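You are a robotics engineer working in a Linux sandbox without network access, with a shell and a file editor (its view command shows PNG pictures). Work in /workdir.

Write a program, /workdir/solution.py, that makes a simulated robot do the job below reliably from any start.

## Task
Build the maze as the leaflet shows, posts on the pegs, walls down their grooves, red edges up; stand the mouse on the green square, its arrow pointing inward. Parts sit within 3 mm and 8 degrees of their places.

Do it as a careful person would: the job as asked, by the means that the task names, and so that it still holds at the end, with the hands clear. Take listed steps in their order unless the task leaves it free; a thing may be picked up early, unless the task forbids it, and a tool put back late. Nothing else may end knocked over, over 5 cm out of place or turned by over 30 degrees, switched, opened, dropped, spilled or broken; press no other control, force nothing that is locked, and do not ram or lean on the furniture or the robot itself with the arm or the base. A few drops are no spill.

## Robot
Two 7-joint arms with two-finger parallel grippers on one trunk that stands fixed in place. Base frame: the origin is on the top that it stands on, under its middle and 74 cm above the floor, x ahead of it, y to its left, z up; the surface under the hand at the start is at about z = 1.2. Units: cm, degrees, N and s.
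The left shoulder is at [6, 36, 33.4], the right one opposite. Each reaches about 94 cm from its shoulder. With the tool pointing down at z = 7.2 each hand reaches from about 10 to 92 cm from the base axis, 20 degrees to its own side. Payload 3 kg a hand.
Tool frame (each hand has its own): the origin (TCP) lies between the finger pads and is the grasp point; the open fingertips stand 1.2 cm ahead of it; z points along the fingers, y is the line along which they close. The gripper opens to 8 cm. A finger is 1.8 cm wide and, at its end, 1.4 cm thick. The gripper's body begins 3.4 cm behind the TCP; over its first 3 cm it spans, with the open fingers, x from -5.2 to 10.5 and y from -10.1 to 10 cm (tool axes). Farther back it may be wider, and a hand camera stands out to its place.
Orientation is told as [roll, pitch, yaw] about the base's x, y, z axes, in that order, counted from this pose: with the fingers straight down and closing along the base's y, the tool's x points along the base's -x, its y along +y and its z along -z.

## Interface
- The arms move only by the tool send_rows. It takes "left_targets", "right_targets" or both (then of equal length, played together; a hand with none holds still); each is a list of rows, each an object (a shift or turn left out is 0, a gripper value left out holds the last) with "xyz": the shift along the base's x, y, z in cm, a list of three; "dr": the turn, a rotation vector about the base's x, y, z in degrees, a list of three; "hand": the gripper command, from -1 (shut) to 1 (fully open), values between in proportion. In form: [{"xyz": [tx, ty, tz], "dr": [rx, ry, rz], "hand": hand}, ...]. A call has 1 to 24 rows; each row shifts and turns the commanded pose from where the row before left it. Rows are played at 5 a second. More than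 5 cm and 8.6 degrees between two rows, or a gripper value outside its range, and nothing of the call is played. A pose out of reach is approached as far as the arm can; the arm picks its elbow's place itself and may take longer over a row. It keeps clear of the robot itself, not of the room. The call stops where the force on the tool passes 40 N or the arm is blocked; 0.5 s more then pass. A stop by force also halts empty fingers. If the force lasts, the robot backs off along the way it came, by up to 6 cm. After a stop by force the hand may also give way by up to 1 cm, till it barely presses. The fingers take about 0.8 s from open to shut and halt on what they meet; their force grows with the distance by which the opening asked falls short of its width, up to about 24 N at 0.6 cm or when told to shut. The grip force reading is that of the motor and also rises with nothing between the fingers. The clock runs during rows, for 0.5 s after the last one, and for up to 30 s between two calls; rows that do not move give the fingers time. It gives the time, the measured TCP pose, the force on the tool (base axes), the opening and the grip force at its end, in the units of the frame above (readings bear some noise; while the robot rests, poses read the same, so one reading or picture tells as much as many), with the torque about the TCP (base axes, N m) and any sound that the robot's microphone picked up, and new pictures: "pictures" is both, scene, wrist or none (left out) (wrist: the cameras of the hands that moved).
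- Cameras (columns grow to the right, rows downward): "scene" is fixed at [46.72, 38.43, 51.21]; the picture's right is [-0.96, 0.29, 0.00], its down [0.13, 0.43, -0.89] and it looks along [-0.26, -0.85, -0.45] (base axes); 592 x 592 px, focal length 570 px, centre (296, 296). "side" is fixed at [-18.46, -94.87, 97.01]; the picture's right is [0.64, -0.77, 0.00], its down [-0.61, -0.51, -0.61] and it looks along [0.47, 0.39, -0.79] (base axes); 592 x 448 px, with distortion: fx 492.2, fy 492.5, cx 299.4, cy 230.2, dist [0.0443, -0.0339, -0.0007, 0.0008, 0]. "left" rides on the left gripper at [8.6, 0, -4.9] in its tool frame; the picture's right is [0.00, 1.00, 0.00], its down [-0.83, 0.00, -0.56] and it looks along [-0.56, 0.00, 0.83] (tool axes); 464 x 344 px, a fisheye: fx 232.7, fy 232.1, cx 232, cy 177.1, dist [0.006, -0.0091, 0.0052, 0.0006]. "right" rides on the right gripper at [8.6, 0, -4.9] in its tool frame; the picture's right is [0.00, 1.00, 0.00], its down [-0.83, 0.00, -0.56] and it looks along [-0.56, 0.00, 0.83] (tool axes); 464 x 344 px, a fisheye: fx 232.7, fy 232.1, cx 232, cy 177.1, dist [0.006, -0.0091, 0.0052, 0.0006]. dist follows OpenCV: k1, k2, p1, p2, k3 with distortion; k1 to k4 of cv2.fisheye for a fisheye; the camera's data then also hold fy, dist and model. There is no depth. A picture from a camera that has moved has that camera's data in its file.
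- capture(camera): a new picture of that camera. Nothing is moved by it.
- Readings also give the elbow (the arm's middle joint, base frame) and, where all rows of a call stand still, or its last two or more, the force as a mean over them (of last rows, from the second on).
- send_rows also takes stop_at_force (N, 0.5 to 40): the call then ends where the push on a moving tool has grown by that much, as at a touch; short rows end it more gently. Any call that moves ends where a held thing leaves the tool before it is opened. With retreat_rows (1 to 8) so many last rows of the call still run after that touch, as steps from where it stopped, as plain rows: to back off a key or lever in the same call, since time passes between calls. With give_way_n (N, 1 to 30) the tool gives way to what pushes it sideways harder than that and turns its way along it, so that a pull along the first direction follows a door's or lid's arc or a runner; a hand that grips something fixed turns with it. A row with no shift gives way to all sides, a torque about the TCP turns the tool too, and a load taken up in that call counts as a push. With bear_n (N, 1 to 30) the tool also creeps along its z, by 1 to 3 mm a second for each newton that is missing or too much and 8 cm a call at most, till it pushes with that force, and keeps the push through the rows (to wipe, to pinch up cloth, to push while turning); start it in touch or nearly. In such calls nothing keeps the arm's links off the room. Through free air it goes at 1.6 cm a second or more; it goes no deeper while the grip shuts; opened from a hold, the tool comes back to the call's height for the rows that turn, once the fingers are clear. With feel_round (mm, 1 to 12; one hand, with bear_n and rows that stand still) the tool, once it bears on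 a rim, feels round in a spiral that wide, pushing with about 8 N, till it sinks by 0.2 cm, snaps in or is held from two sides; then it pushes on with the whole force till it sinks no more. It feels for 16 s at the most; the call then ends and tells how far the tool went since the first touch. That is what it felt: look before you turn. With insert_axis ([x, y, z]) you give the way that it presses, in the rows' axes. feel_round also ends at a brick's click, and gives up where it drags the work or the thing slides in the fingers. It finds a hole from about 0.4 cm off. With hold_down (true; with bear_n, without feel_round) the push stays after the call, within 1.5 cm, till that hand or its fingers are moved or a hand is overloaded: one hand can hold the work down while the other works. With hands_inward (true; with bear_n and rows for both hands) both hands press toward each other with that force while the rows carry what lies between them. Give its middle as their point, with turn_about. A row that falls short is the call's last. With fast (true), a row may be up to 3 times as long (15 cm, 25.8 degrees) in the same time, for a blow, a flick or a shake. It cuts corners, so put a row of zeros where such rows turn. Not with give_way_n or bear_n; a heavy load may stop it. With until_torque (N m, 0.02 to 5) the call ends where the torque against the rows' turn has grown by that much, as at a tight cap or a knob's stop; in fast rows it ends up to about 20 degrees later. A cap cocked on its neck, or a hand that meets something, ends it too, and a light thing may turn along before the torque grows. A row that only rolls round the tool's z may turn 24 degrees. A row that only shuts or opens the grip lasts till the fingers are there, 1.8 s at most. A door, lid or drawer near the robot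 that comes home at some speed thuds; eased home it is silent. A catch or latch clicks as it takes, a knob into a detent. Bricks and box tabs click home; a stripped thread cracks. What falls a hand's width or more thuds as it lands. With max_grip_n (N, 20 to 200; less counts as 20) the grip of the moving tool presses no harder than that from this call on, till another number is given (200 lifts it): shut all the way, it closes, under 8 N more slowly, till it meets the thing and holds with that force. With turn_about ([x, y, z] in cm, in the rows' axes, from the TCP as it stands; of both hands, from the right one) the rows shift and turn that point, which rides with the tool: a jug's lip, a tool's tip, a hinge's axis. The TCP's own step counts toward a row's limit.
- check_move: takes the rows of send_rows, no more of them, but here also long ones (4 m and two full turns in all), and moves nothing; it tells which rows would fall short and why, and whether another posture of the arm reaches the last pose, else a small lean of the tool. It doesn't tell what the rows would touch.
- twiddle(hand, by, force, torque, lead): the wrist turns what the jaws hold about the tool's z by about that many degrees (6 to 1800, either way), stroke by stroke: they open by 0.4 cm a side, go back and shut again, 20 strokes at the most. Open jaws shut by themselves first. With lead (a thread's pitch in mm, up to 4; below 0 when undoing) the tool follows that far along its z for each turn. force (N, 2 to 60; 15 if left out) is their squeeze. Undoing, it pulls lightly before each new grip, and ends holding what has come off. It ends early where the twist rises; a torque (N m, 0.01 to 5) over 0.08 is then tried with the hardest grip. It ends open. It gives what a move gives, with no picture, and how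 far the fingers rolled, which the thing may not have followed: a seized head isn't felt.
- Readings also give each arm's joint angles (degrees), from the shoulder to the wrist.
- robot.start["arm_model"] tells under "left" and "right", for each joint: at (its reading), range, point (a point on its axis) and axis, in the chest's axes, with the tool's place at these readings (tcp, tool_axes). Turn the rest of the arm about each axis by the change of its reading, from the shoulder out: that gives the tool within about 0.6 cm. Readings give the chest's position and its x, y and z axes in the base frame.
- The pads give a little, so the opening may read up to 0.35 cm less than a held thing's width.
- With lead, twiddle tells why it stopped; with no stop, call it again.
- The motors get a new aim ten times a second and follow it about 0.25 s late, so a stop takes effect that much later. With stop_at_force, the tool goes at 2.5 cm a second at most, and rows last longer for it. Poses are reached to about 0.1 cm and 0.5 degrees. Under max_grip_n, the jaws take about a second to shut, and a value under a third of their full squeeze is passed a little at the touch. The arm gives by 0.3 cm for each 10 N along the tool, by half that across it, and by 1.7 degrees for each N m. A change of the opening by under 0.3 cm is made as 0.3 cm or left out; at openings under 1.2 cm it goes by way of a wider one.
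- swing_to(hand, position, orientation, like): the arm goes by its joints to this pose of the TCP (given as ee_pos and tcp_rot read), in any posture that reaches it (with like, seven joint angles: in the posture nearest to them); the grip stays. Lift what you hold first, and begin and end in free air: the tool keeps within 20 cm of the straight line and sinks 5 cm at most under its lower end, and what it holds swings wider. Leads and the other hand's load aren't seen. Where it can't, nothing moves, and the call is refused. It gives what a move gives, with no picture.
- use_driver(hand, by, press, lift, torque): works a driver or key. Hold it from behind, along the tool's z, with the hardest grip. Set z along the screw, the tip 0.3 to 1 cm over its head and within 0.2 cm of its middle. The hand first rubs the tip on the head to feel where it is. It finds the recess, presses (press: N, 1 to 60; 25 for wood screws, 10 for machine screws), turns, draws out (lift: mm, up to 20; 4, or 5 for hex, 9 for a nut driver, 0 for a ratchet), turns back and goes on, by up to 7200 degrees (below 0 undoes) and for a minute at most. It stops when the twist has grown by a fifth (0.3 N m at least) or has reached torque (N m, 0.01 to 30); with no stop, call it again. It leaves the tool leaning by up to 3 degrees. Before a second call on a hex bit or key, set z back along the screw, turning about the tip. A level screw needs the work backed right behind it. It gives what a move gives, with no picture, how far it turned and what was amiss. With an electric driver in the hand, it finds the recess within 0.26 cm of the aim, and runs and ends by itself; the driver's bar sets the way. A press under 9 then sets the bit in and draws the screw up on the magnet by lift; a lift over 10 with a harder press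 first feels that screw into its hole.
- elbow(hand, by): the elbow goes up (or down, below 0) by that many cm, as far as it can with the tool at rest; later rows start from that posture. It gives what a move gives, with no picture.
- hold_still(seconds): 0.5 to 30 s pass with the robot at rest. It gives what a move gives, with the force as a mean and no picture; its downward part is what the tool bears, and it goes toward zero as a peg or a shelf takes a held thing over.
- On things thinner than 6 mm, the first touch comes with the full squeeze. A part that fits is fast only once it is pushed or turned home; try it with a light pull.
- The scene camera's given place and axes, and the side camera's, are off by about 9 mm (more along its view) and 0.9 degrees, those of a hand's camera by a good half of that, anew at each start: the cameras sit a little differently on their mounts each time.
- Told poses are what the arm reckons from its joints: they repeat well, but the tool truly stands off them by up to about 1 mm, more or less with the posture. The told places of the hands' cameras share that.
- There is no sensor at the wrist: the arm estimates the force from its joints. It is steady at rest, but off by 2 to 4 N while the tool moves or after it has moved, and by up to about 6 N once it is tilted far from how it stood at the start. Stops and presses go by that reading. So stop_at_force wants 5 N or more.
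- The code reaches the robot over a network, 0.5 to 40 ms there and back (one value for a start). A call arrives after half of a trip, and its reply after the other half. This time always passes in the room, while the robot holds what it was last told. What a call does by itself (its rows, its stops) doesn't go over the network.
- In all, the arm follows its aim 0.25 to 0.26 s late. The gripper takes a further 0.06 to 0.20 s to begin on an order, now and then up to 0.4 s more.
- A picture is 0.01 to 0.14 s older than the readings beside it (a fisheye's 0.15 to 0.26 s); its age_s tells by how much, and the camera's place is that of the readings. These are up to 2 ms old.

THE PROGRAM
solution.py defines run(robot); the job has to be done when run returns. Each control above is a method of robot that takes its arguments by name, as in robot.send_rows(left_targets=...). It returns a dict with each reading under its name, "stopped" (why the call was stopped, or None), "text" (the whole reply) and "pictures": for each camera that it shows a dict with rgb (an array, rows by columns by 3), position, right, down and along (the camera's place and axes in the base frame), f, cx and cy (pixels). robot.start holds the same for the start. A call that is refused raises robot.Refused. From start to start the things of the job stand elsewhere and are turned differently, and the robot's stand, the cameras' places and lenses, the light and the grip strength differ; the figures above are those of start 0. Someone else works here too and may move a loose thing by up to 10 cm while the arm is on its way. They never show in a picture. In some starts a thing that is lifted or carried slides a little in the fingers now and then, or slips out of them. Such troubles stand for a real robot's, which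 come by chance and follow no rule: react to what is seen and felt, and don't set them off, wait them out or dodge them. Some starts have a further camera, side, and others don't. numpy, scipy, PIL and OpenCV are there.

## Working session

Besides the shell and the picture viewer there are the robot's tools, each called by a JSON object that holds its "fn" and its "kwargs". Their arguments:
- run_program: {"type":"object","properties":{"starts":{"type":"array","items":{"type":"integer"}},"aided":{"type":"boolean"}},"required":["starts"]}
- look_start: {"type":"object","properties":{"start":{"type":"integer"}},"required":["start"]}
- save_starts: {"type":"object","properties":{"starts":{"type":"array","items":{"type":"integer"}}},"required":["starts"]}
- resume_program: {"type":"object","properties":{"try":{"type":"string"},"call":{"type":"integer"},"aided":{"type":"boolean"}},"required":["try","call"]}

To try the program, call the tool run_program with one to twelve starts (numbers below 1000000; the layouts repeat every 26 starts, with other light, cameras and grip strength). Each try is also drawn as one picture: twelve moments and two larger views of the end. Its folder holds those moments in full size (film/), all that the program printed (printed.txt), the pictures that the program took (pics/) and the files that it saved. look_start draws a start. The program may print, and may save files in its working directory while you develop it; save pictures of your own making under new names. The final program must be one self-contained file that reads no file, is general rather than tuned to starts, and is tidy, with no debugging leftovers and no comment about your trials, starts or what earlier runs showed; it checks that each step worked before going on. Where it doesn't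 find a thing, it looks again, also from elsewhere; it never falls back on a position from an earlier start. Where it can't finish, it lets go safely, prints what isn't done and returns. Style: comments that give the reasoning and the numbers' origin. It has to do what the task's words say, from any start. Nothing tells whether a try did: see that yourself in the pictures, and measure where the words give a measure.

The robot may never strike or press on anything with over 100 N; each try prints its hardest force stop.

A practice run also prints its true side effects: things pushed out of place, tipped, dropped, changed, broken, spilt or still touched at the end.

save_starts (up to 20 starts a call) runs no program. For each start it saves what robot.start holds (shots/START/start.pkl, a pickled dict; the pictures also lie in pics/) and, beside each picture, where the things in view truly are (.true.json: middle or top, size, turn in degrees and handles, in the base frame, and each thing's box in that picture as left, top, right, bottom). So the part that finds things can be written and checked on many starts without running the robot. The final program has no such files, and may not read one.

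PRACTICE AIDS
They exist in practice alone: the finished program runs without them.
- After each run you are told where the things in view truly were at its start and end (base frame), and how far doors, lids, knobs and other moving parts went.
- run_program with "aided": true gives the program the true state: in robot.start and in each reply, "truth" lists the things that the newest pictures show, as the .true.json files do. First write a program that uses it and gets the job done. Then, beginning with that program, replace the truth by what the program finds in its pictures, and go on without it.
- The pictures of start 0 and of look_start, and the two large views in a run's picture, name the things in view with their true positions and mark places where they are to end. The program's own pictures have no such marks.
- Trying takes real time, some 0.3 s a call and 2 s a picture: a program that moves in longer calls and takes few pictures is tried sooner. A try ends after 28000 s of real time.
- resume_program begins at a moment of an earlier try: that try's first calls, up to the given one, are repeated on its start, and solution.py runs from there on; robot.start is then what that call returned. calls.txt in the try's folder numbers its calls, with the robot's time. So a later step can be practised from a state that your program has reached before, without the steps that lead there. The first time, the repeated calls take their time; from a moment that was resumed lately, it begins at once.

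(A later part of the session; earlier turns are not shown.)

```bash
cd /workdir; cat src/50_room.py src/60_sight.py
```

```text
# ---------------------------------------------------------------------------
# What is in the way, and ways round it
# ---------------------------------------------------------------------------

# The robot's camera mast (foot, plate and leaning pole) and the back of an arm's base.
MAST = [(np.eye(4), (-3.5, -3.5, 0), (3.5, 3.5, 8.5)), (np.eye(4), (-12, -2.9, 8.5), (7.2, 2.9, 10.5)),
        (shift(z=9) @ turn('y', -10), (-2.5, -2.5, 0), (2.5, 2.5, 90))]
BASE_BACK = (-15.5, -9.5, 0), (-4, 9.5, 7)
# Upright columns as the robot reckons them (felt out with check_move): radius, top.
MAST_FOOT, BASE_FOOT, BASE_NECK = (5.0, 3.5), (7.9, 14.0), (6.0, 33.4)
# The board is screwed to a bench that stands in a corner of the room.
BOARD_AHEAD = 36.0                   # of the robot, give or take 2 cm
BENCH_BACK, BENCH_END = 39.0, -62.0  # from the board's middle
OTHER_KIT = (5, 66, 0), (BENCH_BACK, 150, 27)  # further along the bench, with a leaflet of its own
# The leaflet leans back by 30 degrees; its frame lies in the middle of its lower edge.
LEAFLET_LEAN, LEAFLET_HALF, LEAFLET_LENGTH = 30.0, 21.5, 30.0
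LEAFLET_FOOT = 18.0  # behind the board's middle, give or take a few cm


class Loose:
    """A part that is not built in yet."""

    def __init__(self, kind, frame, seen_from=np.inf):
        self.kind, self.frame, self.seen_from = kind, frame, seen_from


def nearest_alike(kind, frame, other):
    """Of the poses in which a part looks as it does at frame, the one turned least from other."""
    return min((frame @ turn('z', angle) for angle in ALIKE[kind]), key=lambda each: norm(untwist(inv(other) @ each)[3:]))


class Room:
    """What is known to be where."""

    def __init__(self, arms):
        self.arms = arms
        self.board = None
        self.leaflet = None
        self.built = {}  # slot: its part's pose in the board's frame
        self.loose = []

    def things(self, without=()):
        """The board and all parts as boxes, but for the given slots and loose parts."""
        if self.board is None:
            return []
        half_x, half_y = 1.5 * PITCH + 1, 2 * PITCH + 1
        boxes = [(self.board, (-half_x, -half_y, 0), (half_x, half_y, FLOOR))]
        boxes += [box_of(slot[0], self.board @ seat(slot)) for slot in RIM + list(self.built) if slot not in without]
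        boxes += [(self.board @ seat(slot), (-PEG[0], -PEG[0], 0), (PEG[0], PEG[0], PEG[1])) for slot in LEAFLET[0]]
        return boxes + [box for part in self.loose if part not in without for box in solids(part.kind, part.frame)]

    def easel(self):
        """The leaflet's stand as a box; as wide as it may be while its place is not known."""
        frame, half = self.leaflet, LEAFLET_HALF
        if frame is None:
            frame, half = ((shift(x=BOARD_AHEAD + LEAFLET_FOOT - 3), 200) if self.board is None else
                           (self.board @ shift(x=LEAFLET_FOOT - 1), LEAFLET_HALF + 6))
        return frame @ turn('y', LEAFLET_LEAN), (0, -half, 0), (16, half, LEAFLET_LENGTH)

    def blockers(self, looking):
        """The big things that may stand between an arm's camera and the table, as boxes."""
        boxes = MAST + [self.easel()]
        for arm in self.arms:
            boxes += [(shift(*arm.shoulder[:2]), (-6.5, -6.5, 0), (6.5, 6.5, arm.shoulder[2])), (shift(*arm.shoulder[:2]), *BASE_BACK)]
            middles = arm.links(arm.joints)[1][0]
            boxes += [(pose(place=middle), (-0.8 * radius,) * 3, (0.8 * radius,) * 3) for middle, radius in zip(middles, Arm.LINK_RADII)]
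        if looking.held:
            boxes.append(box_of(looking.held.kind, looking.tool @ looking.held.frame))
        return boxes

    def on_table(self, frame):
        """Whether a place is on the bench near the board, but not on the board or under the leaflet."""
        x, y, _ = (inv(self.board) @ frame)[:3, 3]
        on_board = abs(x) < 1.5 * PITCH + 1.3 and abs(y) < 2 * PITCH + 1.3
        under_leaflet = Boxes([self.easel()]).distance(frame[:3, 3] + Z) < 0
        return -45 < x < BENCH_BACK and BENCH_END < y < -BENCH_END and not on_board and not under_leaflet

    def parked(self, arm):
        """A high posture, turned to the arm's own side as far as the room's wall lets it."""
        options = np.array([[q1, -25, 0, 120, 0, 85, np.clip(q1, -45, 0)] for q1 in range(-70, 1, 10)], float)
        end = -50 if self.board is None else self.board[1, 3] + BENCH_END
        return options[np.argmax(arm.links(options)[0][:, 1, 3] > end + 15)]


class Space:
    """The free space of one arm, with the other in a given posture.

    Gaps are what is left beyond a margin. The robot stops by itself 2 cm short of its
    own body; the room's walls and the leaflet are known to about half of 1 cm."""
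    OWN_MARGIN, ROOM_MARGIN = 2.0, 1.0

    def __init__(self, room, arm, other_posture, without=()):
        self.room, self.arm = room, arm
        other = next(each for each in room.arms if each is not arm)
        tools, middles = other.links(other_posture)
        self.other = (np.vstack([middles[0], apply(tools[0], [(0, -6, -5), (0, 6, -5), (9, 0, -6), (0, 0, -14), (0, 0, -22)])]),
                      np.r_[Arm.LINK_RADII, 7, 7, 3, 7, 5])
        self.columns = [(np.zeros(2), *MAST_FOOT)] + [(each.shoulder[:2], *size) for each in room.arms for size in (BASE_FOOT, BASE_NECK)]
        self.backs = Boxes((shift(*each.shoulder[:2]), *BASE_BACK) for each in room.arms)
        self.furniture = Boxes(MAST + [room.easel()] + ([] if room.board is None else [(room.board, *OTHER_KIT)]))
        self.things = Boxes(room.things(without))

    def _gap(self, points, radii):
        own = np.minimum(self.backs.distance(points), (norm(points[..., None, :] - self.other[0]) - self.other[1]).min(-1))
        for middle, radius, top in self.columns:
            across, over = norm(points[..., :2] - middle) - radius, points[..., 2] - top
            own = np.minimum(own, np.where(over > 0, np.hypot(np.maximum(across, 0), over), across))
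        x, y = (BOARD_AHEAD - 3, -np.inf) if self.room.board is None else self.room.board[:2, 3]
        room = np.minimum(self.furniture.distance(points), np.minimum(x + BENCH_BACK - points[..., 0], points[..., 1] - y - BENCH_END))
        return (np.minimum(own - self.OWN_MARGIN, room - self.ROOM_MARGIN) - radii).min(-1)

    def hand_gaps(self, tools, shape):
        """For poses of the tool: the gaps of these balls to the big things, and to the table and the parts."""
        points = np.einsum('nij,kj->nki', tools[:, :3, :3], shape[:, :3]) + tools[:, None, :3, 3]
        low = points[..., 2] - shape[:, 3]
        near = low < FLOOR + HEIGHT + 4
        low[near] = np.minimum(low, 4)[near].clip(max=self.things.distance(points[near]) - np.broadcast_to(shape[:, 3], near.shape)[near])
        return self._gap(points, shape[:, 3]), low.min(-1)

    def link_gaps(self, postures):
        """The gaps of the arm's links, and of its wrist and hand to its own shoulder."""
        tools, middles = self.arm.links(postures)
        radii = Arm.LINK_RADII
        gap = np.minimum(self._gap(middles[:, :10], radii[:10]), (middles[:, :10, 2] - radii[:10]).min(1) - 7)
        hand = np.einsum('nij,kj->nki', tools[:, :3, :3], HAND[-24:, :3]) + tools[:, None, :3, 3]
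        front, front_radii = np.concatenate([middles[:, :3], hand], 1), np.r_[radii[:3], HAND[-24:, 3]]
        own = norm(front[:, :, None] - middles[:, None, 10:]) - front_radii[:, None] - radii[10:]
        return np.minimum(gap, own.min((1, 2)) - self.OWN_MARGIN)

    def postures(self, tool):
        """The clear postures at a pose, and how awkward each is (about 1 for each fault)."""
        postures = self.arm.postures(tool)
        gap = self.link_gaps(postures)
        postures, gap = postures[gap > 0], gap[gap > 0]
        middles = self.arm.links(postures)[1]
        plane = np.cross(middles[:, 0] - self.arm.shoulder, Z)
        elbow_out = np.abs(((middles[:, 6] - self.arm.shoulder) * plane).sum(1)) / norm(plane)
        return postures, ((np.maximum(1 - self.arm.play(postures) / 15, 0) ** 2).sum(1) + elbow_out / 40
                          + np.maximum(1 - gap / 3, 0) + np.maximum(55 - postures[:, 3], 0) / 15
                          + np.maximum(30 - middles[:, 6, 2], 0) / 5 + (np.abs(postures[:, 4]) > 120))

    def descent(self, tools, shape, least=0.15):
        """For a line of poses from the lowest up: how awkward they are, and the
        postures at the highest from which the arm can follow them, best first."""
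        big, small = self.hand_gaps(np.array(tools), shape)
        if big.min() < 0 or small.min() < least:
            return np.inf, []
        postures, cost = self.postures(tools[0])
        for tool in tools[1:]:
            higher, higher_cost = self.postures(tool)
            change = np.abs(higher[:, None] - postures).max(-1)
            total = np.where(change < 30, np.maximum(cost, higher_cost[:, None]) + change / 100, np.inf).min(1, initial=np.inf)
            postures, cost = higher[total < np.inf], total[total < np.inf]
        if not len(postures):
            return np.inf, []
        order = np.argsort(cost)
        order = order[cost[order] < cost.min() + 0.5]
        return cost.min() + max(1 - big.min() / 2, 0) + max(1 - small.min() / 0.6, 0), postures[order]

    def route(self, start, goal, shape, detour=0):
        """Postures through which the arm swings clear from start to goal, or None.

        swing_to goes straight by the joints as long as the tool keeps within 20 cm of
        its line and sinks less than 5 cm, so longer legs are cut in halves."""
        def gaps(postures):
            big, small = self.hand_gaps(self.arm.links(postures)[0], shape)
            return np.minimum(big, self.link_gaps(postures)), small

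        def line(first, last):
            return np.linspace(first, last, 3 + int(np.abs(last - first).max() / 3))

        def clear(first, last):
            big, small = gaps(line(first, last))
            return big.min() > min(ends[0].min(), 2) - 0.3 and small.min() > min(ends[1].min(), 3) - 0.3

        def legs(first, last):
            places = self.arm.links(line(first, last))[0][:, :3, 3]
            astray = norm(places - np.linspace(places[0], places[-1], len(places))).max()
            if astray < 16 and places[:, 2].min() > min(places[0, 2], places[-1, 2]) - 3:
                return [last]
            return legs(first, (first + last) / 2) + legs((first + last) / 2, last)

        ends = gaps(np.array([start, goal]))
        if not detour and clear(start, goal):
            return legs(start, goal)
        dice = np.random.default_rng(detour)
        for spread, count in itertools.product((8, 16, 30, 50), (1, 2)):
            for _ in range(40):
                vias = np.linspace(start, goal, count + 2)[1:-1] + dice.normal(0, spread, 7) + dice.normal(0, spread / 2, (count, 7))
                path = [start, *np.clip(vias, self.arm.range[:, 0] + 8, self.arm.range[:, 1] - 8), goal]
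                if np.min(path, 0)[3] > 35 and gaps(np.array(path[1:-1]))[0].min() > 1 and all(map(clear, path, path[1:])):
                    return sum(map(legs, path, path[1:]), [])
        return None


# ---------------------------------------------------------------------------
# Finding things in a picture
# ---------------------------------------------------------------------------

LEVEL = np.array([1, 1, 0.01, 0.01, 0.01, 10])  # how a part that stands on the table may lie off a guess


def find_board(view):
    """The board's pose, guessed from its two printed squares and fitted by its edges; or None."""
    (red, green, blue), hue = view.rgb.astype(float).transpose(2, 0, 1), view.channels[RED]
    yellow = (hue < -15) & (green < red) & (blue < 0.35 * green)
    masks = (hue < -40) & (green > 1.2 * red), cv2.dilate(yellow.astype(np.uint8), np.ones((3, 3))) > 0
    starts, goals = ([frame[:3, 3] + FLOOR * Z for frame, length, width in view.patches(mask, FLOOR)
                      if SQUARE < width and length < 3 * SQUARE] for mask in masks)
    eye, across = view.camera[:3, 3], node(*CHEQUERED_CELL) - node(*GREEN_CELL)
    for start, goal in itertools.product(starts, goals):
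        # The known distance of the squares makes up for the camera's uncertain height.
        scale = norm(across) / norm(goal - start)
        if abs(scale - 1) < 0.15:
            yaw = np.degrees(np.arctan2(*(goal - start)[1::-1]) - np.arctan2(*across[1::-1]))
            guess = pose(place=eye + ((start + goal) / 2 - eye) * scale - FLOOR * Z) @ turn('z', yaw)
            board, share = fit(view, BOARD_EDGES, guess, [1, 1, 1, 1.5, 1.5, 2], (6, 4, 3, 2, 2), rim_boxes(guess))
            note('board share', share, untwist(board).round(2)) #DEV
            if share > 0.55:
                return board
    return None


def rim_boxes(board):
    return [box_of(slot[0], board @ seat(slot)) for slot in RIM]


def fit_standing(view, kind, guess, blockers):
    """The pose of a part that stands near guess, and the share of its top's edges that agree."""
    return fit(view, TOP_EDGES[kind], guess, LEVEL, (max(2, 0.35 * view.scale(guess)), 2, 2), blockers)


def outline(kind, frame, margin=0.0):
    """Points round the top of a part."""
    half_x, half_y = np.add(HALF[kind], margin)
    return apply(frame, [(x * half_x, y * half_y, TALL[kind]) for x in (-1, -0.5, 0, 0.5, 1) for y in (-1, 1)])


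def guess_standing(view):
    """Red patches of a cap's size, and red marks beside a blue patch, as (kind, poses to try)."""
    red, _, blue = cv2.GaussianBlur(view.rgb, (0, 0), 0.8).astype(float).transpose(2, 0, 1)
    noses = [frame for frame, length, width in view.patches(blue > 1.4 * red + 6, 0.5) if 1.5 < width and length < 8]
    for frame, length, width in view.patches(view.reds, TALL['mouse']):
        for nose in noses:
            if 0.7 < width and length < 2.8 and 1.2 < apart(frame, nose) < 3.6:
                yaw = np.degrees(np.arctan2(*(nose - frame)[1::-1, 3]))
                yield 'mouse', [flat(*frame[:2, 3], yaw + more) @ shift(x=-BLOCK_AT) for more in (0, -20, 20)]
    for frame, length, width in view.patches(view.reds, HEIGHT):
        blur = 2 / view.scale(frame)
        if 7 < length < 9.5 + blur and width < 1.7 + blur:
            yield 'wall', [frame]
        elif 1.0 < width and length < 2.4 + blur:
            yield 'post', [frame @ turn('z', yaw) for yaw in (0, 30, 60)]  # too small for its patch to tell its turn


def find_standing(view, wanted, blockers):
    """The parts that stand on the table, in full view at places that are wanted, as (kind, pose)."""
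    found = []
    for kind, guesses in guess_standing(view):
        # The mouse's arrow, or a piece of a wall's cap, must not pass for a post.
        taken = Boxes(box_of(*each) for each in found).distance(guesses[0][:3, 3] + Z) < 0.3
        margin = 0.3 if kind == 'post' else -1.0 if kind == 'mouse' else -0.3
        if not taken and wanted(guesses[0]) and view.shows(outline(kind, guesses[0], margin), blockers).all():
            frame, share = max((fit_standing(view, kind, guess, blockers) for guess in guesses), key=lambda result: result[1])
            note('  seen', kind, frame[:2, 3].round(2), round(yaw_of(frame), 1), round(share, 2)) #DEV
            if share > 0.6:
                found.append((kind, frame))
    return found


def find_leaflet(view, board):
    """The leaflet's frame, from where its sides stand out against the wood; or None."""
    guess = board @ shift(x=LEAFLET_FOOT)
    lean, across, up = turn('y', LEAFLET_LEAN), np.arange(-32, 32, 0.2), np.linspace(2, 12, 11)
    pixels = view.project(apply(guess @ lean, [[(0, y, z) for y in across] for z in up]))
    red, _, blue = view.sample(view.rgb, pixels).astype(float).transpose(2, 0, 1)
    paper = np.median(blue / (red + 1), 0)  # white, grey and black have twice the wood's share of blue
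    span, rim = round(2 * LEAFLET_HALF / 0.2), 8
    step = np.convolve(paper, np.repeat([1, -1], rim), 'same')
    start = rim + np.argmax(step[rim:-span - rim] - step[span + rim:-rim])
    guess = guess @ shift(y=across[start] + LEAFLET_HALF)
    edges = moved(np.concatenate([edge(side * LEAFLET_HALF, Z, np.linspace(1, 13, 25), side, -X, NONE, PALE)
                                  for side in (Y, -Y)]), lean)
    frame, share = fit(view, edges, guess, [1, 1, 0.01, 0.01, 0.01, 1], (6, 4, 2, 2), rim_boxes(board))
    note('leaflet', untwist(inv(board) @ frame).round(2), round(share, 2)) #DEV
    return frame if share > 0.5 else None
```

```bash
cd /workdir; cat src/70_survey.py src/80_plan.py src/90_work.py
```

```text
# ---------------------------------------------------------------------------
# Getting to know the bench
# ---------------------------------------------------------------------------

LOOK_DOWN = pose(np.array([Y, X, -Z]).T)  # a camera that looks straight down, as it does from an unturned hand


class Surveyor:
    """Moves the arms about and keeps the room's picture up to date."""

    def __init__(self, robot):
        self.arms = [Arm(robot, 'right'), Arm(robot, 'left')]
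        self.room = Room(self.arms)
        self.sightings = []  # (arm, its tool's pose, the board's pose in its camera's frame)

    def other(self, arm):
        return self.arms[arm is self.arms[0]]

    def space(self, arm, without=()):
        """The arm's free space once the other arm is parked."""
        return Space(self.room, arm, self.room.parked(self.other(arm)), without)

    def travel(self, arm, postures):
        """Swings to the nearest of these postures that there is a way to."""
        space = Space(self.room, arm, self.other(arm).joints)
        goals = sorted(postures, key=lambda goal: norm(goal - arm.joints))
        for attempt in range(6):
            # The robot may refuse a leg that seems clear: then another goal is tried, and a roundabout way.
            way = space.route(arm.joints, goals[5 * attempt % len(goals)], arm.shape(), detour=attempt // 2)
            if way and all(map(arm.swing, way)):
                return
        raise Failed(f'no clear way for the {arm.side} arm')

    def is_parked(self, arm):
        return np.abs(arm.joints - self.room.parked(arm)).max() < 12

    def park(self, arm):
        if not self.is_parked(arm):
            self.travel(arm, [self.room.parked(arm)])

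    def go(self, arm, postures):
        self.park(self.other(arm))
        self.travel(arm, postures)

    def outlooks(self, arm, point, distance, headings=range(0, 360, 30), leans=(0, 17, 34)):
        """The ways to look down at a point, as (cost, the tool's pose, postures), best first."""
        space, found = self.space(arm), []
        for heading, lean in itertools.product(headings, leans):
            tool = flat(*point[:2], heading) @ turn('y', -lean) @ shift(z=distance) @ LOOK_DOWN @ inv(arm.mount)
            cost, postures = space.descent([tool], arm.shape(), least=5)
            if cost < np.inf:
                found.append((cost + lean / 30 + norm(postures - arm.joints).min() / 100, tool, postures))
        return sorted(found, key=lambda option: option[0])

    def look_from(self, arm, postures):
        if arm.held is None and arm.opening > 4:
            arm.jaws(2)  # open fingers hide more
        self.go(arm, postures)
        return arm.look()

    # -- the board and the cameras --

    def locate_board(self):
        """Looks along the bench till the board shows."""
        for arm in self.arms:
            # Up and back is away from the leaflet and the wall behind it, wherever they are.
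            x, _, z = arm.tool[:3, 3]
            arm.move(shift(x=min(50 - x, 0), z=max(38 - z, 0)) @ arm.tool, 4)
        right, left = self.arms
        for arm, y in ((right, -25), (right, -45), (right, 0), (left, 25), (left, 0)):
            for _, _, postures in self.outlooks(arm, (BOARD_AHEAD, y), 48)[:1]:
                view = self.look_from(arm, postures)
                self.room.board = find_board(view)
                if self.room.board is not None:
                    self.record(arm, view, self.room.board)
                    return arm
        raise Failed('the board is not to be seen')

    def record(self, arm, view, board):
        """Takes in a sighting of the board and works out anew where the board is and how the cameras sit."""
        self.sightings.append((arm, view.tool, inv(view.camera) @ board))
        guess = self.room.board

        def unpack(x):
            return (flat(guess[0, 3] + x[0], guess[1, 3] + x[1], yaw_of(guess) + x[2]),
                    {each: each.told_mount @ twist(six) for each, six in zip(self.arms, x[3:].reshape(2, 6))})

        def misses(x):
            # Told poses agree to about 0.04 cm and 0.1 degrees; a mount is off by about 0.6 cm and 0.6 degrees.
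            found, mounts = unpack(x)
            return np.concatenate([untwist(inv(found) @ tool @ mounts[each] @ seen) / np.repeat([0.04, 0.1], 3)
                                   for each, tool, seen in self.sightings] + [x[3:] / 0.6])

        start = np.concatenate([np.zeros(3)] + [untwist(inv(each.told_mount) @ each.mount) for each in self.arms])
        result = least_squares(misses, start, loss='soft_l1', f_scale=2)
        self.room.board, mounts = unpack(result.x)
        note('adjust', untwist(self.room.board).round(3), result.x[3:].round(3), result.fun[-18:-12].round(1)) #DEV
        for each in self.arms:
            each.mount = mounts[each]
        view.mount = arm.mount

    def calibrated(self, arm):
        return sum(each is arm for each, _, _ in self.sightings) >= 3

    def calibrate(self, arm):
        """Three sightings of the board with the hand turned well apart fix a camera's mount."""
        tried = [tool for each, tool, _ in self.sightings if each is arm]
        while not self.calibrated(arm):
            middle = self.room.board[:2, 3]
            nearer = (arm.shoulder[:2] - middle) * max(1 - 65 / norm(arm.shoulder[:2] - middle), 0)
            options = [(tool, postures) for _, tool, postures in self.outlooks(arm, middle + nearer, 32, leans=(17, 34) if tried else (0, 17))
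                       if all(norm(untwist(inv(old) @ tool)[3:]) > 55 for old in tried)]
            if not options:
                raise Failed(f'the {arm.side} camera cannot be calibrated')
            tried.append(options[0][0])
            view = self.look_from(arm, options[0][1])
            board = find_board(view)
            if board is None:
                board = self.sight_board(arm, view, reach=6)
            if board is not None:
                self.record(arm, view, board)

    def sight_board(self, arm, view, reach=3, near=np.eye(4)):
        """The board's pose as this picture shows it, best around a place on the board; or None."""
        blockers = self.room.blockers(arm) + self.room.things()[1:]
        spread = np.repeat([0.1, 0.15], 3) * reach / 3
        frame, share = fit(view, moved(BOARD_EDGES, inv(near)), self.room.board @ near, spread, (reach, 3, 2, 2), blockers)
        note('sight board', round(share, 2), untwist(inv(self.room.board @ near) @ frame).round(3)) #DEV
        return frame @ inv(near) if share > 0.55 else None

    def locate_leaflet(self, arm):
        for _, tool, postures in self.outlooks(arm, self.room.board[:2, 3] + (12, 0), 40, headings=(0, -20, 20), leans=(34,)):
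            view = self.look_from(arm, postures)
            board = self.sight_board(arm, view)
            if board is not None:
                self.record(arm, view, board)
            self.room.leaflet = find_leaflet(view, self.room.board)
            if self.room.leaflet is not None:
                return

    # -- the loose parts --

    def observe(self, arm, view):
        """Brings the list of loose parts up to date with a picture."""
        eye, blockers = view.camera[:3, 3], self.room.blockers(arm)

        def wanted(frame):  # the steeper the view, the better it tells a place
            return self.room.on_table(frame) and apart(frame, view.camera) < 1.5 * eye[2]

        unseen = list(self.room.loose)
        for kind, frame in find_standing(view, wanted, blockers):
            distance = norm(frame[:3, 3] - eye)
            known = [part for part in unseen if part.kind == kind and apart(part.frame, frame) < 1.5]
            if not known:
                self.room.loose.append(Loose(kind, frame, distance))
                note('new', kind, frame[:2, 3].round(1), round(yaw_of(frame))) #DEV
                continue
            part = known[0]
            unseen.remove(part)
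            if distance < part.seen_from + 5 or apart(part.frame, frame) > distance / 40:
                part.frame, part.seen_from = nearest_alike(kind, frame, part.frame), distance
        for part in unseen:
            marks = apply(part.frame, [(BLOCK_AT * (part.kind == 'mouse'), y, TALL[part.kind]) for y in (-0.3, 0, 0.3)])
            if (wanted(part.frame) and view.shows(outline(part.kind, part.frame), blockers + self.room.things([part])[1:]).all()
                    and not view.sample(view.reds, view.project(marks)[None]).any()):
                self.room.loose.remove(part)
                note('gone', part.kind, part.frame[:2, 3].round(1)) #DEV

    def look_at(self, point, distance):
        """Looks down at a point with the arm that suits best."""
        options = [(cost + self.handicap(arm), arm, postures) for arm in self.arms
                   for cost, _, postures in self.outlooks(arm, point, distance)[:1]]
        if options:
            _, arm, postures = min(options, key=lambda option: option[0])
            self.calibrate(arm)
            view = self.look_from(arm, postures)
            board = self.sight_board(arm, view)
            if board is not None and distance > 35:
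                self.record(arm, view, board)
            self.observe(arm, view)

    def handicap(self, arm):
        """What it costs to get an arm ready."""
        return 0.6 * (not self.is_parked(self.other(arm))) + 0.8 * (not self.calibrated(arm))

    def missing(self):
        """How many of the parts still needed are not known to be anywhere."""
        needed = [slot[0] for step in LEAFLET for slot in step if slot not in self.room.built]
        known = [part.kind for part in self.room.loose] + [arm.held.kind for arm in self.arms if arm.held]
        return sum(max(needed.count(kind) - known.count(kind), 0) for kind in HALF)

    def survey(self, first=()):
        """Looks over the bench, from ever more places, till all parts are found."""
        x, y = self.room.board[:2, 3]
        places = ([(point, 30) for point in first] + [((x, y + side), 42) for side in (-33, 33)]
                  + [((x + ahead, y + side), 36) for ahead, side in ((-20, 30), (-20, -30), (-20, 0), (14, 36), (14, -36))]
                  + [((x + ahead, y + side), 28) for ahead in (-26, -6, 16) for side in (-48, -28, 28, 48)])
        for point, distance in places:
            if not self.missing():
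                break
            self.look_at(point, distance)


# ---------------------------------------------------------------------------
# Choosing a part, an arm and a grip
# ---------------------------------------------------------------------------

HOVER = 6.5  # over a grip's pose: a held part's foot then passes 1.7 cm over the rim
SLACK = 0.7  # how much wider than a part the fingers open to let it go


class Grip:
    """How a hand holds a part: the TCP at place in the part's frame, turned to a side, and
    tilted about the line on which the fingers close (above 0 the camera goes up). Where
    nothing else reaches, the hand may come rolled and skewed; the closing pads then turn
    the part to suit them."""

    def __init__(self, kind, place, side=0, tilt=0, roll=0, skew=0, cost=0):
        self.kind, self.true = kind, not (roll or skew)
        self.holding = pose(place=place) @ turn('z', side) @ turn('y', tilt) @ DOWN
        coming = pose(place=place) @ turn('z', side + skew) @ turn('x', roll) @ turn('y', tilt) @ DOWN
        self.width = np.ptp(self.between(self.holding, (0,), 0))
        # The fingers pass the part with 0.5 cm to spare, all the way down.
        passed = self.between(coming, np.arange(0, HEIGHT, 0.6), 0.25)
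        self.coming, self.opening = coming @ shift(y=(passed.min() + passed.max()) / 2), np.ptp(passed) + 1.0
        self.cost = cost + abs(tilt) / 30 + abs(roll) / 15 + abs(skew) / 20
        self.name = (round(place[0], 1), side, round(tilt), round(roll), round(skew)) #DEV

    def between(self, tool, heights, margin):
        """Where along the closing line the part lies in the fingers' way."""
        x, y, z = np.vstack([apply(inv(shift(z=height) @ tool), CLOUD[self.kind]) for height in heights]).T
        return y[(np.abs(x) < 0.9 + margin) & (z < 1.2 + margin)]


def upright_grip(kind, offset, tilt, roll=0, skew=0):
    """The pads cover the upper half of a post or wall; a little less where the box on the hand's back comes low."""
    return Grip(kind, (offset, 0, 2.8 + max(tilt - 40, 0) / 100), 0, tilt, roll, skew, abs(offset) / 3)


def mouse_grips(tilt, roll=0, skew=0):
    """By its block from before and behind, by its wheels, or from nose to tail."""
    lowest = 1.2 * np.cos(np.radians(tilt)) + 0.9 * abs(np.sin(np.radians(tilt))) + abs(roll) / 20  # a pad's corner
    return [Grip('mouse', (x, 0, clear + lowest), side + flip, tilt, roll, skew, cost) for flip in (0, 180)
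            for x, clear, side, cost in ((BLOCK_AT, 0.9, 90, 0), (BLOCK_AT, 0.5, 0, 0.3), (0, 0.17, 90, 1.5))]


def fine_grips(kind):
    """Those that are exact enough to build with."""
    tilts = (0, 12, -10, 24)
    if kind == 'mouse':
        return [grip for tilt in tilts for grip in mouse_grips(tilt)]
    if kind == 'post':
        return [upright_grip(kind, 0, tilt) for tilt in tilts]
    # A wall right before an arm's base can be put in only from the side, held by its very end.
    sideways = [(3, 36), (3.6, 48), (3.9, 60)]
    return [upright_grip(kind, *each) for each in list(itertools.product((0, 1.8, -1.8, 3), tilts)) + sideways]


@functools.cache
def all_grips(kind):
    """All those that will do to move a part to a handier place, cheapest first."""
    dice, tilts = np.random.default_rng(0), (0, 12, -10, 24, -22, 36, 48, 60)
    if kind == 'mouse':
        grips = [grip for each in itertools.product(tilts, (0, 12, -12), (0, 18, -18)) for grip in mouse_grips(*each)]
    else:
        offsets, skew = ((0, 1.8, -1.8, 3, -3, 3.9, -3.9, 4.4, -4.4), 60) if kind == 'wall' else ((0,), 35)
        grips = [upright_grip(kind, offset, tilt) for offset in offsets[:7] for tilt in tilts]
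        grips += [upright_grip(kind, dice.choice(offsets), dice.choice(tilts + (60, 60, -26)), dice.choice((0, dice.uniform(-26, 26))),
                               dice.uniform(-skew, skew)) for _ in range(250 * len(offsets))]
    return sorted((grip for grip in grips if grip.opening <= 8), key=lambda grip: grip.cost)


FINE_GRIPS = {kind: sorted(fine_grips(kind), key=lambda grip: grip.cost) for kind in HALF}


class Way:
    """A way straight down for a hand that stands at tool in a part's frame. Of the part's
    like poses it takes the one that suits the arm best; it may have to end short of it."""

    def __init__(self, space, frame, tool, opening, turns=(0,), shorts=(0,)):
        self.cost, self.frame, self.postures, self.short = np.inf, frame, [], 0
        shape = np.vstack([HAND, finger_balls(opening)])
        for short, angle in itertools.product(shorts, turns):
            if short < self.cost:
                turned = frame @ turn('z', angle)
                cost, postures = space.descent([shift(z=height) @ turned @ tool for height in (short, HOVER / 2, HOVER)], shape)
                if cost + short < self.cost:
                    self.cost, self.frame, self.postures, self.short = cost + short, turned, postures, short


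class Carry:
    """One part taken from where it stands to a slot, or without a slot to a free spot."""

    def __init__(self, cost=np.inf, arm=None, part=None, grip=None, fetch=None, bring=None, slot=None):
        self.cost, self.arm, self.part, self.grip = cost, arm, part, grip
        self.fetch, self.bring, self.slot = fetch, bring, slot


class Planner(Surveyor):

    def __init__(self, robot):
        super().__init__(robot)
        self.mishaps = []  # (arm, grip, where it went wrong)

    def distrust(self, arm, grip, frame):
        """The cost of trying again what went wrong at a place, or something like it."""
        return sum(4 if old is grip else 0.7 for each, old, where in self.mishaps if each is arm and apart(where, frame) < 2)

    def way_to_part(self, space, part, grip):
        way = Way(space, part.frame, grip.coming, grip.opening, ALIKE[part.kind])
        way.cost += self.distrust(space.arm, grip, part.frame)
        return way

    def way_to_slot(self, space, slot, tool, width, turns):
        # A wall that is well in its grooves may be let go early; it slides down by itself.
        return Way(space, self.room.board @ seat(slot), tool, width + SLACK, turns, (0, 0.8, 1.4, 2.0) if slot[0] == 'wall' else (0,))

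    def direct(self, slot, parts, without=(), known=None):
        """The cheapest carry of one of these parts straight into a slot. The ways to the slot are kept in known."""
        best, known = Carry(), {} if known is None else known
        for arm in sorted(self.arms, key=self.handicap):
            space = self.space(arm, without)
            for grip in FINE_GRIPS[slot[0]]:
                cost = self.handicap(arm) + grip.cost + self.distrust(arm, grip, self.room.board @ seat(slot))
                if cost >= best.cost:
                    continue
                if (arm, grip) not in known:
                    known[arm, grip] = self.way_to_slot(space, slot, grip.holding, grip.width, ALIKE[slot[0]])
                bring = known[arm, grip]
                for part in parts:
                    if cost + bring.cost < best.cost:
                        fetch = self.way_to_part(space, part, grip)
                        if cost + bring.cost + fetch.cost < best.cost:
                            best = Carry(cost + bring.cost + fetch.cost, arm, part, grip, fetch, bring, slot)
        return best

    def pick(self, parts, without=()):
        """The cheapest way to take up one of these parts at all."""
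        best = Carry()
        for arm, part in itertools.product(self.arms, parts):
            space = self.space(arm, without)
            for grip in all_grips(part.kind):
                cost = self.handicap(arm) + grip.cost
                if cost >= best.cost:
                    break
                fetch = self.way_to_part(space, part, grip)
                if cost + fetch.cost < best.cost:
                    best = Carry(cost + fetch.cost, arm, part, grip, fetch)
        return best

    def spots(self, without=()):
        """Free places on the table beside and before the board, the roomiest first."""
        things = Boxes(self.room.things(without) + self.room.blockers(self.arms[0]))
        spots = [self.room.board @ shift(x, y) for x in range(-20, 9, 4) for y in range(-48, 49, 4)]
        spots = [(things.distance(spot[:3, 3] + Z), spot) for spot in spots if self.room.on_table(spot)]
        return [spot for room, spot in sorted(spots, key=lambda each: -each[0]) if room > 5.5]

    def staging(self, arm, kind, tool, opening, slot, without=()):
        """The way down to a free spot from which a part can best go into a slot, or without a slot to any."""
        space, known, options = self.space(arm, without), {}, []
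        for spot in self.spots(without):
            for yaw in range(0, 360 // len(ALIKE[kind]), 45):
                bring = Way(space, spot @ turn('z', yaw), tool, opening, ALIKE[kind])
                if bring.cost < np.inf:
                    onward = self.direct(slot, [Loose(kind, bring.frame)], without, known).cost if slot else 0
                    options.append((bring.cost + min(onward, 100) + self.distrust(arm, None, spot), bring))
            if sum(cost < 100 for cost, _ in options) > 12 or len(options) > 150:
                break
        if not options:
            raise Failed(f'there is no free spot to set a {kind} down')
        return min(options, key=lambda option: option[0])[1]

    def relay(self, carry, slot):
        """Completes a pick with a free spot to set the part down on."""
        if carry.part:
            kind = carry.part.kind
            carry.bring = self.staging(carry.arm, kind, carry.grip.holding, carry.grip.width + SLACK,
                                       slot if slot[0] == kind else None, [carry.part])
        return carry

    def plans(self, slot):
        """Carries toward filling a slot, in the order of preference; some may be impossible."""
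        parts = [part for part in self.room.loose if part.kind == slot[0]]
        others = [part for part in self.room.loose if part.kind != slot[0]]
        if slot[0] == 'wall' and slot[1][1] == slot[2][1] == 0:
            # A wall in the open side would fence in what stands right before it.
            yield self.relay(self.pick([part for part in self.room.loose if apart(part.frame, self.room.board @ seat(slot)) < 8]), slot)
        yield self.direct(slot, parts)
        yield self.relay(self.pick(parts), slot)
        # Parts of other kinds may stand in the way.
        hemmed = self.pick(parts, others).part
        for other in sorted(others, key=lambda other: apart(other.frame, hemmed.frame))[:3] if hemmed else ():
            yield self.relay(self.pick([other]), slot)

    def plan(self, slot):
        for carry in self.plans(slot):
            if carry.part:
                return carry
        raise Failed(f'no {slot[0]} is within reach')

    def order(self, step):
        """A step's slots, those nearest to an arm's base first: the hand has least room there."""
        return sorted(step, key=lambda slot: min(apart(self.room.board @ seat(slot), pose(place=arm.shoulder)) for arm in self.arms))


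# ---------------------------------------------------------------------------
# The job
# ---------------------------------------------------------------------------

class Builder(Planner):

    def fetch(self, carry):
        """Takes a part up; tells whether it was still as planned."""
        arm, part, grip = carry.arm, carry.part, carry.grip
        self.calibrate(arm)
        arm.jaws(grip.opening)
        self.go(arm, carry.fetch.postures)
        part.seen_from = np.inf
        self.observe(arm, arm.look())
        frame = nearest_alike(part.kind, part.frame, carry.fetch.frame)
        off = untwist(inv(carry.fetch.frame) @ frame)
        note('fetch off', off.round(2), part.seen_from) #DEV
        if part not in self.room.loose or part.seen_from == np.inf or self.missing():
            self.survey(first=[part.frame[:2, 3]])
            return False
        if norm(off[:3]) > 1.5 or abs(off[5]) > 12 or Way(self.space(arm, part), frame, grip, True, (0,)).cost == np.inf:
            return False
        tool = frame @ grip.coming
        arm.move(shift(z=2.6) @ tool)
        arm.settle(shift(z=2.6) @ tool, 0.05)
        if not arm.move(tool, 0.5, stop_at_force=8):
            arm.move(shift(z=HOVER) @ arm.tool)
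            raise Failed('the fingers met something')
        arm.jaws(0)
        if abs(arm.opening - WIDTH[part.kind]) > 0.35:
            arm.jaws(grip.opening)
            arm.move(shift(z=HOVER) @ arm.tool)
            raise Failed('the fingers closed on something else')
        # The pads centre the part and square it to themselves; along them it stays as it stood.
        x, _, z, _, pitch, _ = untwist(grip.holding @ inv(arm.tool) @ frame)
        note('held off', round(x, 3), round(_, 3), round(z, 3), round(pitch, 2)) #DEV
        arm.held = part.kind, self.squared(inv(arm.tool) @ frame, grip)
        self.room.loose.remove(part)
        arm.move(shift(z=HOVER) @ arm.tool)
        return True

    def squared(self, held, grip):
        off = untwist(grip.holding @ held @ inv(grip.holding) @ grip.holding @ inv(grip.holding) @ np.eye(4)) if False else untwist(held @ grip.holding)
        return twist(off * [1, 0, 1, 0, 1, 0]) @ inv(grip.holding)

    def sight_held(self, arm, view):
        kind, held = arm.held
        edges = moved(ALL_EDGES[kind], held)
        for name, spread in (('wide', [0.5, 0.03, 0.5, 0.3, 8, 0.3]), ('tight', [0.05, 0.03, 0.03, 0.3, 0.3, 0.3])):
            frame, share = fit(view, edges, view.tool, spread, (4, 3, 2, 2))
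            note('held', name, untwist(inv(view.tool) @ frame).round(3), round(share, 2)) #DEV
        return inv(view.tool) @ frame @ held

    def insert(self, carry):
        arm, slot = carry.arm, carry.slot
        self.go(arm, carry.bring.postures)
        place = inv(self.room.board) @ carry.bring.frame
        entry = {'post': PEG[1], 'wall': HEIGHT, 'mouse': 0.3}[slot[0]]
        arm.settle(shift(z=max(entry + 1.2, 4.4)) @ carry.bring.frame @ inv(arm.held[1]), 0.05)
        view = arm.look()
        held = self.sight_held(arm, view)
        board = self.sight_board(arm, view, near=place)
        if board is None:
            raise Failed('the board does not show')
        tool = board @ place @ inv(held)
        note('target', tool[:3, 3].round(3)) #DEV
        arm.settle(shift(z=entry + 0.25) @ tool)
        for dx, dy in ((0, 0), (0.07, 0), (-0.07, 0), (0, 0.07), (0, -0.07), (0.14, 0), (-0.14, 0), (0, 0.14), (0, -0.14)):
            aim = tool @ shift(dx, dy)
            aim[2, 3] = tool[2, 3]
            arm.settle(shift(z=entry + 0.25) @ aim)
            if slot[0] == 'mouse' or arm.move(shift(z=entry - 0.5) @ aim, 0.1, stop_at_force=6):
                break
            note('blocked', dx, dy, (arm.tool[:3, 3] - tool[:3, 3]).round(3)) #DEV
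        else:
            raise Failed('it does not go in')
        arm.move(shift(z=0.3 - arm.tool[2, 3] + tool[2, 3]) @ arm.tool, 0.4, stop_at_force=12)
        arm.move(shift(z=-0.2 - arm.tool[2, 3] + tool[2, 3]) @ arm.tool, 0.1, stop_at_force=8)
        note('seated', (arm.tool[:3, 3] - tool[:3, 3]).round(3)) #DEV
        arm.jaws(WIDTH[slot[0]] + 0.8)
        arm.held = None
        self.room.built[slot] = place
        arm.move(shift(z=HOVER) @ arm.tool)
        view = arm.look()
        board = self.sight_board(arm, view, near=place)
        frame, share = fit(view, TOP_EDGES[slot[0]], board @ place, [0.2, 0.2, 0.2, 1, 1, 5], (4, 3, 2, 2))
        note('result', slot, untwist(inv(board @ place) @ frame).round(3), round(share, 2)) #DEV

    def set_down(self, carry):
        arm = carry.arm
        self.go(arm, carry.bring.postures)
        view = arm.look()
        held = self.sight_held(arm, view)
        tool = carry.bring.frame @ inv(held)
        arm.move(shift(z=0.5) @ tool)
        arm.move(shift(z=-0.3) @ tool, 0.1, stop_at_force=5)
        arm.jaws(WIDTH[arm.held[0]] + 0.8)
        self.room.loose.append(Loose(arm.held[0], carry.bring.frame))
        arm.held = None
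        arm.move(shift(z=HOVER) @ arm.tool)

    def fill(self, slot):
        for _ in range(6):
            parts = [part for part in self.room.loose if part.kind == slot[0]]
            carry = self.direct(slot, parts)
            if not carry.part:
                carry = self.relay(slot, parts)
            if not carry.part:
                raise Failed(f'no {slot[0]} is within reach')
            note('PLAN', slot, carry.arm.side, carry.part.frame[:2, 3].round(1), carry.grip.name, round(carry.cost, 2), 'direct' if carry.slot else 'relay', carry.bring.frame[:2, 3].round(1)) #DEV
            if self.fetch(carry):
                if carry.slot:
                    return self.insert(carry)
                self.set_down(carry)
        raise Failed('too many tries')

    def build(self):
        arm = self.locate_board()
        self.calibrate(arm)
        self.locate_leaflet(arm)
        self.survey()
        for step in LEAFLET:
            for slot in step:
                self.fill(slot)
        for arm in self.arms:
            self.park(arm)


def run(robot):
    Builder(robot).build()
```

```bash
cd /workdir; cat dev/build.py dev/lib.py dev/truth.py dev/feas.py dev/dry.py dev/show.py dev/o4.py
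```

```text
import glob,sys
final='final' in sys.argv
extra=[a for a in sys.argv[1:] if a.endswith('.py')]
src=''.join(open(f).read() for f in sorted(glob.glob('/workdir/src/*.py'))+extra)
if final: src=''.join(l for l in src.splitlines(True) if not l.rstrip().endswith('#DEV'))
compile(src,'solution.py','exec')
open('/workdir/solution.py','w').write(src); print(len(src.splitlines()),'lines')
import glob, pickle, numpy as np
from PIL import Image
def load(upto='99'):
    g={'log':lambda *a:None,'note':print,'keep':lambda *a:None}
    fs=[f for f in sorted(glob.glob('/workdir/src/*.py')) if f.split('/')[-1][:2]<=upto and 'dev' not in f.split('/')[-1]]
    src=''.join(open(f).read() for f in fs)
    open('/tmp/sol_lib.py','w').write(src)
    exec(compile(src,'/tmp/sol_lib.py','exec'),g)
    return g
def getview(G,f):
    d=pickle.load(open(f,'rb')); v=G['View'](d['pic'],d['tool'],d['mount'],d['opening']); v.d=d; return v
import numpy as np, glob, json
YC={0:-49,1:-39,2:-29,3:-39,4:-19,5:-29,6:1,7:-29,8:-39,9:1,10:-49,11:1,12:-29,13:-19,14:-39,15:-29,16:1,17:-19,18:-49,19:-29,20:-39,21:-49,22:-29,23:1,24:-39,25:-19}
def things(i):
    Tt={}
    for f in glob.glob(f'/workdir/shots/{i%26}/pics/*.true.json'):
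        for t in json.load(open(f))['things']: Tt[(t['name'],tuple(t['centre']))]=t
    return [(t['name'].split()[1],t['centre'][0],t['centre'][1],t['yaw']) for t in Tt.values()]
import sys; sys.path.insert(0,'dev')
from lib import *; from truth import *
import time
G=load('80'); globals().update(G)
class Rb: pass
def world(i):
    r=Rb(); r.start=pickle.load(open(f'shots/{i}/start.pkl','rb'))
    P=Planner(r); room=P.room
    room.board=flat(36.45,YC[i]+0.4,0); room.leaflet=room.board@shift(18,1)
    room.loose=[Loose(k,flat(x,y,a+(90 if k=='mouse' else 0))) for k,x,y,a in things(i)]
    return P
def G2(kind,level):
    out=[]
    tilts=[(0,12,24,-10),(0,12,24,36,48,60,-10,-22),(0,20,40,55,-15,-25)][level]
    offs=[0] if kind!='wall' else [(0,1.8,-1.8),(0,1.8,-1.8,3,-3,3.9,-3.9),(0,3.3,-3.3)][level]
    mis=[(0,0)] if level<2 else [(r,y) for r in (0,15,-15,26,-26) for y in (0,20,-20,40,-40,60,-60)]
    for t in tilts:
        for o in offs:
            for r,y in mis:
                out.append((abs(t)/40+abs(o)/4+abs(r)/15+abs(y)/20,(t,o,r,y),shift(o,0,2.8+max(t-40,0)/100 if kind!='mouse' else 2.35)@turn('z',y)@turn('x',r)@turn('y',t)@DOWN))
    return sorted(out,key=lambda g:g[0])
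WID={'post':1.6,'wall':1.0,'mouse':2.6}
def best(P,kind,frame,level,without,lifts=(0,3,6.5),op=1.0):
    b=(np.inf,)
    for arm in P.arms:
        if norm(frame[:2,3]-arm.shoulder[:2])>100: continue
        sp=P.space(arm,without)
        for c,name,g in G2(kind,level):
            if c>b[0]: break
            for fl in {'post':(0,90,180,270),'wall':(0,180),'mouse':(0,90,180,270)}[kind]:
                shape=np.vstack([HAND,finger_balls((4.6 if kind=='mouse' and fl in (0,180) else WID[kind])+op+(abs(name[3])/20+abs(name[2])/20))])
                t=frame@(shift(-1.47) if kind=='mouse' else np.eye(4))@turn('z',fl)@g
                cc,Q=sp.descent([shift(z=h)@t for h in lifts],shape)
                if cc+c<b[0]: b=(round(float(cc+c),2),arm.side,name,fl,Q[0].round().astype(int).tolist())
    return b
if __name__=='__main__':
    t0=time.time()
    for i in map(int,sys.argv[1:]):
        P=world(i); room=P.room
        todo=list(room.loose)
        for level in (0,0,0,1,1,2,2):
            for p in list(todo):
                b=best(P,p.kind,p.frame,level,p)
                if b[0]<np.inf:
                    todo.remove(p); room.loose.remove(p)
                    if level>0: print(i,p.kind,p.frame[:2,3],round(yaw_of(p.frame)),'level',level,b,flush=True)
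        for p in todo: print(i,p.kind,p.frame[:2,3],round(yaw_of(p.frame)),'INFEASIBLE',flush=True)
    print(time.time()-t0)
import sys; sys.path.insert(0,'dev')
from feas import *
LEAF={}
try: LEAF=eval(open('dev/leaf.txt').read())
except Exception: pass
for i in map(int,sys.argv[1:]):
    P=world(i); room=P.room; t0=time.time()
    P.handicap=lambda arm: 0.3*(arm is not last[0]); last=[P.arms[0]]
    for arm in P.arms: arm.reading=dict(arm.reading); arm.reading[arm.side+'_joint angles']=list(room.parked(arm))
    if i in LEAF: room.leaflet=room.board@flat(*LEAF[i])
    else:
        ys=[(inv(room.board)@p.frame)[1,3] for p in room.loose if (inv(room.board)@p.frame)[0,3]>17]
        room.leaflet=room.board@shift(18,min([0]+[y-25 for y in ys if y>0])+max([0]+[y+25 for y in ys if y<0]))
    n=0
    try:
      for step in LEAFLET:
        for slot in P.order(step):
            for k in range(5):
                c=P.plan(slot); n+=1; last[0]=c.arm
                if c.cost>5.5 or not c.slot or slot[0]=="mouse" and c.cost>1.6: print(i,slot,c.arm.side,c.part.kind,c.part.frame[:2,3].round(1),c.grip.name,'%.1f'%c.cost,'direct short %.1f'%c.bring.short if c.slot else 'relay %s'%c.bring.frame[:2,3].round(),flush=True)
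                room.loose.remove(c.part)
                if c.slot: room.built[slot]=seat(slot); break
                room.loose.append(Loose(c.part.kind,c.bring.frame))
            else: raise Failed('loop')
    except Failed as e: print(i,slot,'FAILED',e,[(p.kind,p.frame[:2,3].round(1)) for p in room.loose if p.kind==slot[0]])
    print(i,'carries',n,'cpu %.0f'%(time.time()-t0),flush=True)
import sys,pickle,numpy as np,cv2
from PIL import Image
# show.py out scale cols flip files...
out,sc,cols,flip=sys.argv[1],float(sys.argv[2]),int(sys.argv[3]),int(sys.argv[4])
ims=[]
for f in sys.argv[5:]:
    crop=None
    if '@' in f: f,c=f.split('@'); crop=[int(x) for x in c.split(',')]
    if f.endswith('.pkl'):
        d=pickle.load(open(f,'rb')); im=d['pic']['rgb'] if 'pic' in d else d['rgb']
    else: im=np.array(Image.open(f).convert('RGB'))
    if crop: im=im[crop[1]:crop[3],crop[0]:crop[2]]
    if flip: im=im[::-1,::-1]
    im=cv2.resize(np.ascontiguousarray(im),None,fx=sc,fy=sc,interpolation=cv2.INTER_CUBIC)
    cv2.putText(im,f.split('/')[-1][:-4],(3,14),cv2.FONT_HERSHEY_SIMPLEX,0.5,(0,255,255),1)
    ims.append(im)
h=max(x.shape[0] for x in ims); w=max(x.shape[1] for x in ims)
rows=-(-len(ims)//cols)
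M=np.zeros((h*rows,w*cols,3),np.uint8)
for j,x in enumerate(ims): M[(j//cols)*h:(j//cols)*h+x.shape[0],(j%cols)*w:(j%cols)*w+x.shape[1]]=x
Image.fromarray(M).save(out)
import sys,glob,pickle; sys.path.insert(0,'dev')
from lib import *; from truth import *
G=load(); globals().update(G)
import cv2
def wire(box):
    f,lo,hi=box; c=np.array(list(itertools.product(*zip(lo,hi))),float)
    return [apply(f,np.linspace(a,b,12)) for a,b in itertools.combinations(c,2) if (a!=b).sum()==1]
def cyl(x,y,r,z0,z1):
    a=np.linspace(0,2*np.pi,40); return [np.c_[x+r*np.cos(a),y+r*np.sin(a),a*0+z] for z in (z0,z1)]
if __name__=='__main__':
    C=[]
    for f in sorted(glob.glob('runs/0*_start*/v*.pkl')):
        try: v=getview(G,f)
        except Exception as e: continue
        fr=shift(2,0,5); sc=v.scale(fr); p=v.project(fr[:3,3][None])[0]
        if sc>5.5 and 70<p[0]<394 and 50<p[1]<294 and apply(inv(v.camera),fr[:3,3])[2]>0 and v.shows(fr[:3,3][None],[])[0]: C.append((sc,f,v,p))
    C.sort(key=lambda c:-c[0]); ims=[]; eyes=[]
    for sc,f,v,p in C:
        e=v.camera[:3,3]
        if any(norm(e-o)<9 for o in eyes): continue
        eyes.append(e); r=int(sc*13); k=520/(2*r)
        im=cv2.resize(cv2.getRectSubPix(v.rgb,(2*r,2*r),(float(p[0]),float(p[1]))),(520,520),interpolation=cv2.INTER_CUBIC)
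        im=np.clip(255*(im/255.)**0.6,0,255).astype(np.uint8)
        for L,col in [(w,(0,255,0)) for w in wire((np.eye(4),(-10,-3,6.5),(6,3,8.5)))]+[(w,(255,0,0)) for w in cyl(0,0,5,0,3.5)]:
            cv2.polylines(im,[((v.project(L)-p)*k+260).astype(np.int32)],False,col,1)
        cv2.putText(im,f[5:]+str(e.round()),(2,12),0,0.45,(0,255,255)); ims.append(im)
    ims=ims[:6]
    while len(ims)<6: ims.append(ims[0]*0)
    Image.fromarray(np.vstack([np.hstack(ims[:3]),np.hstack(ims[3:])])).save('/tmp/m.png')
```

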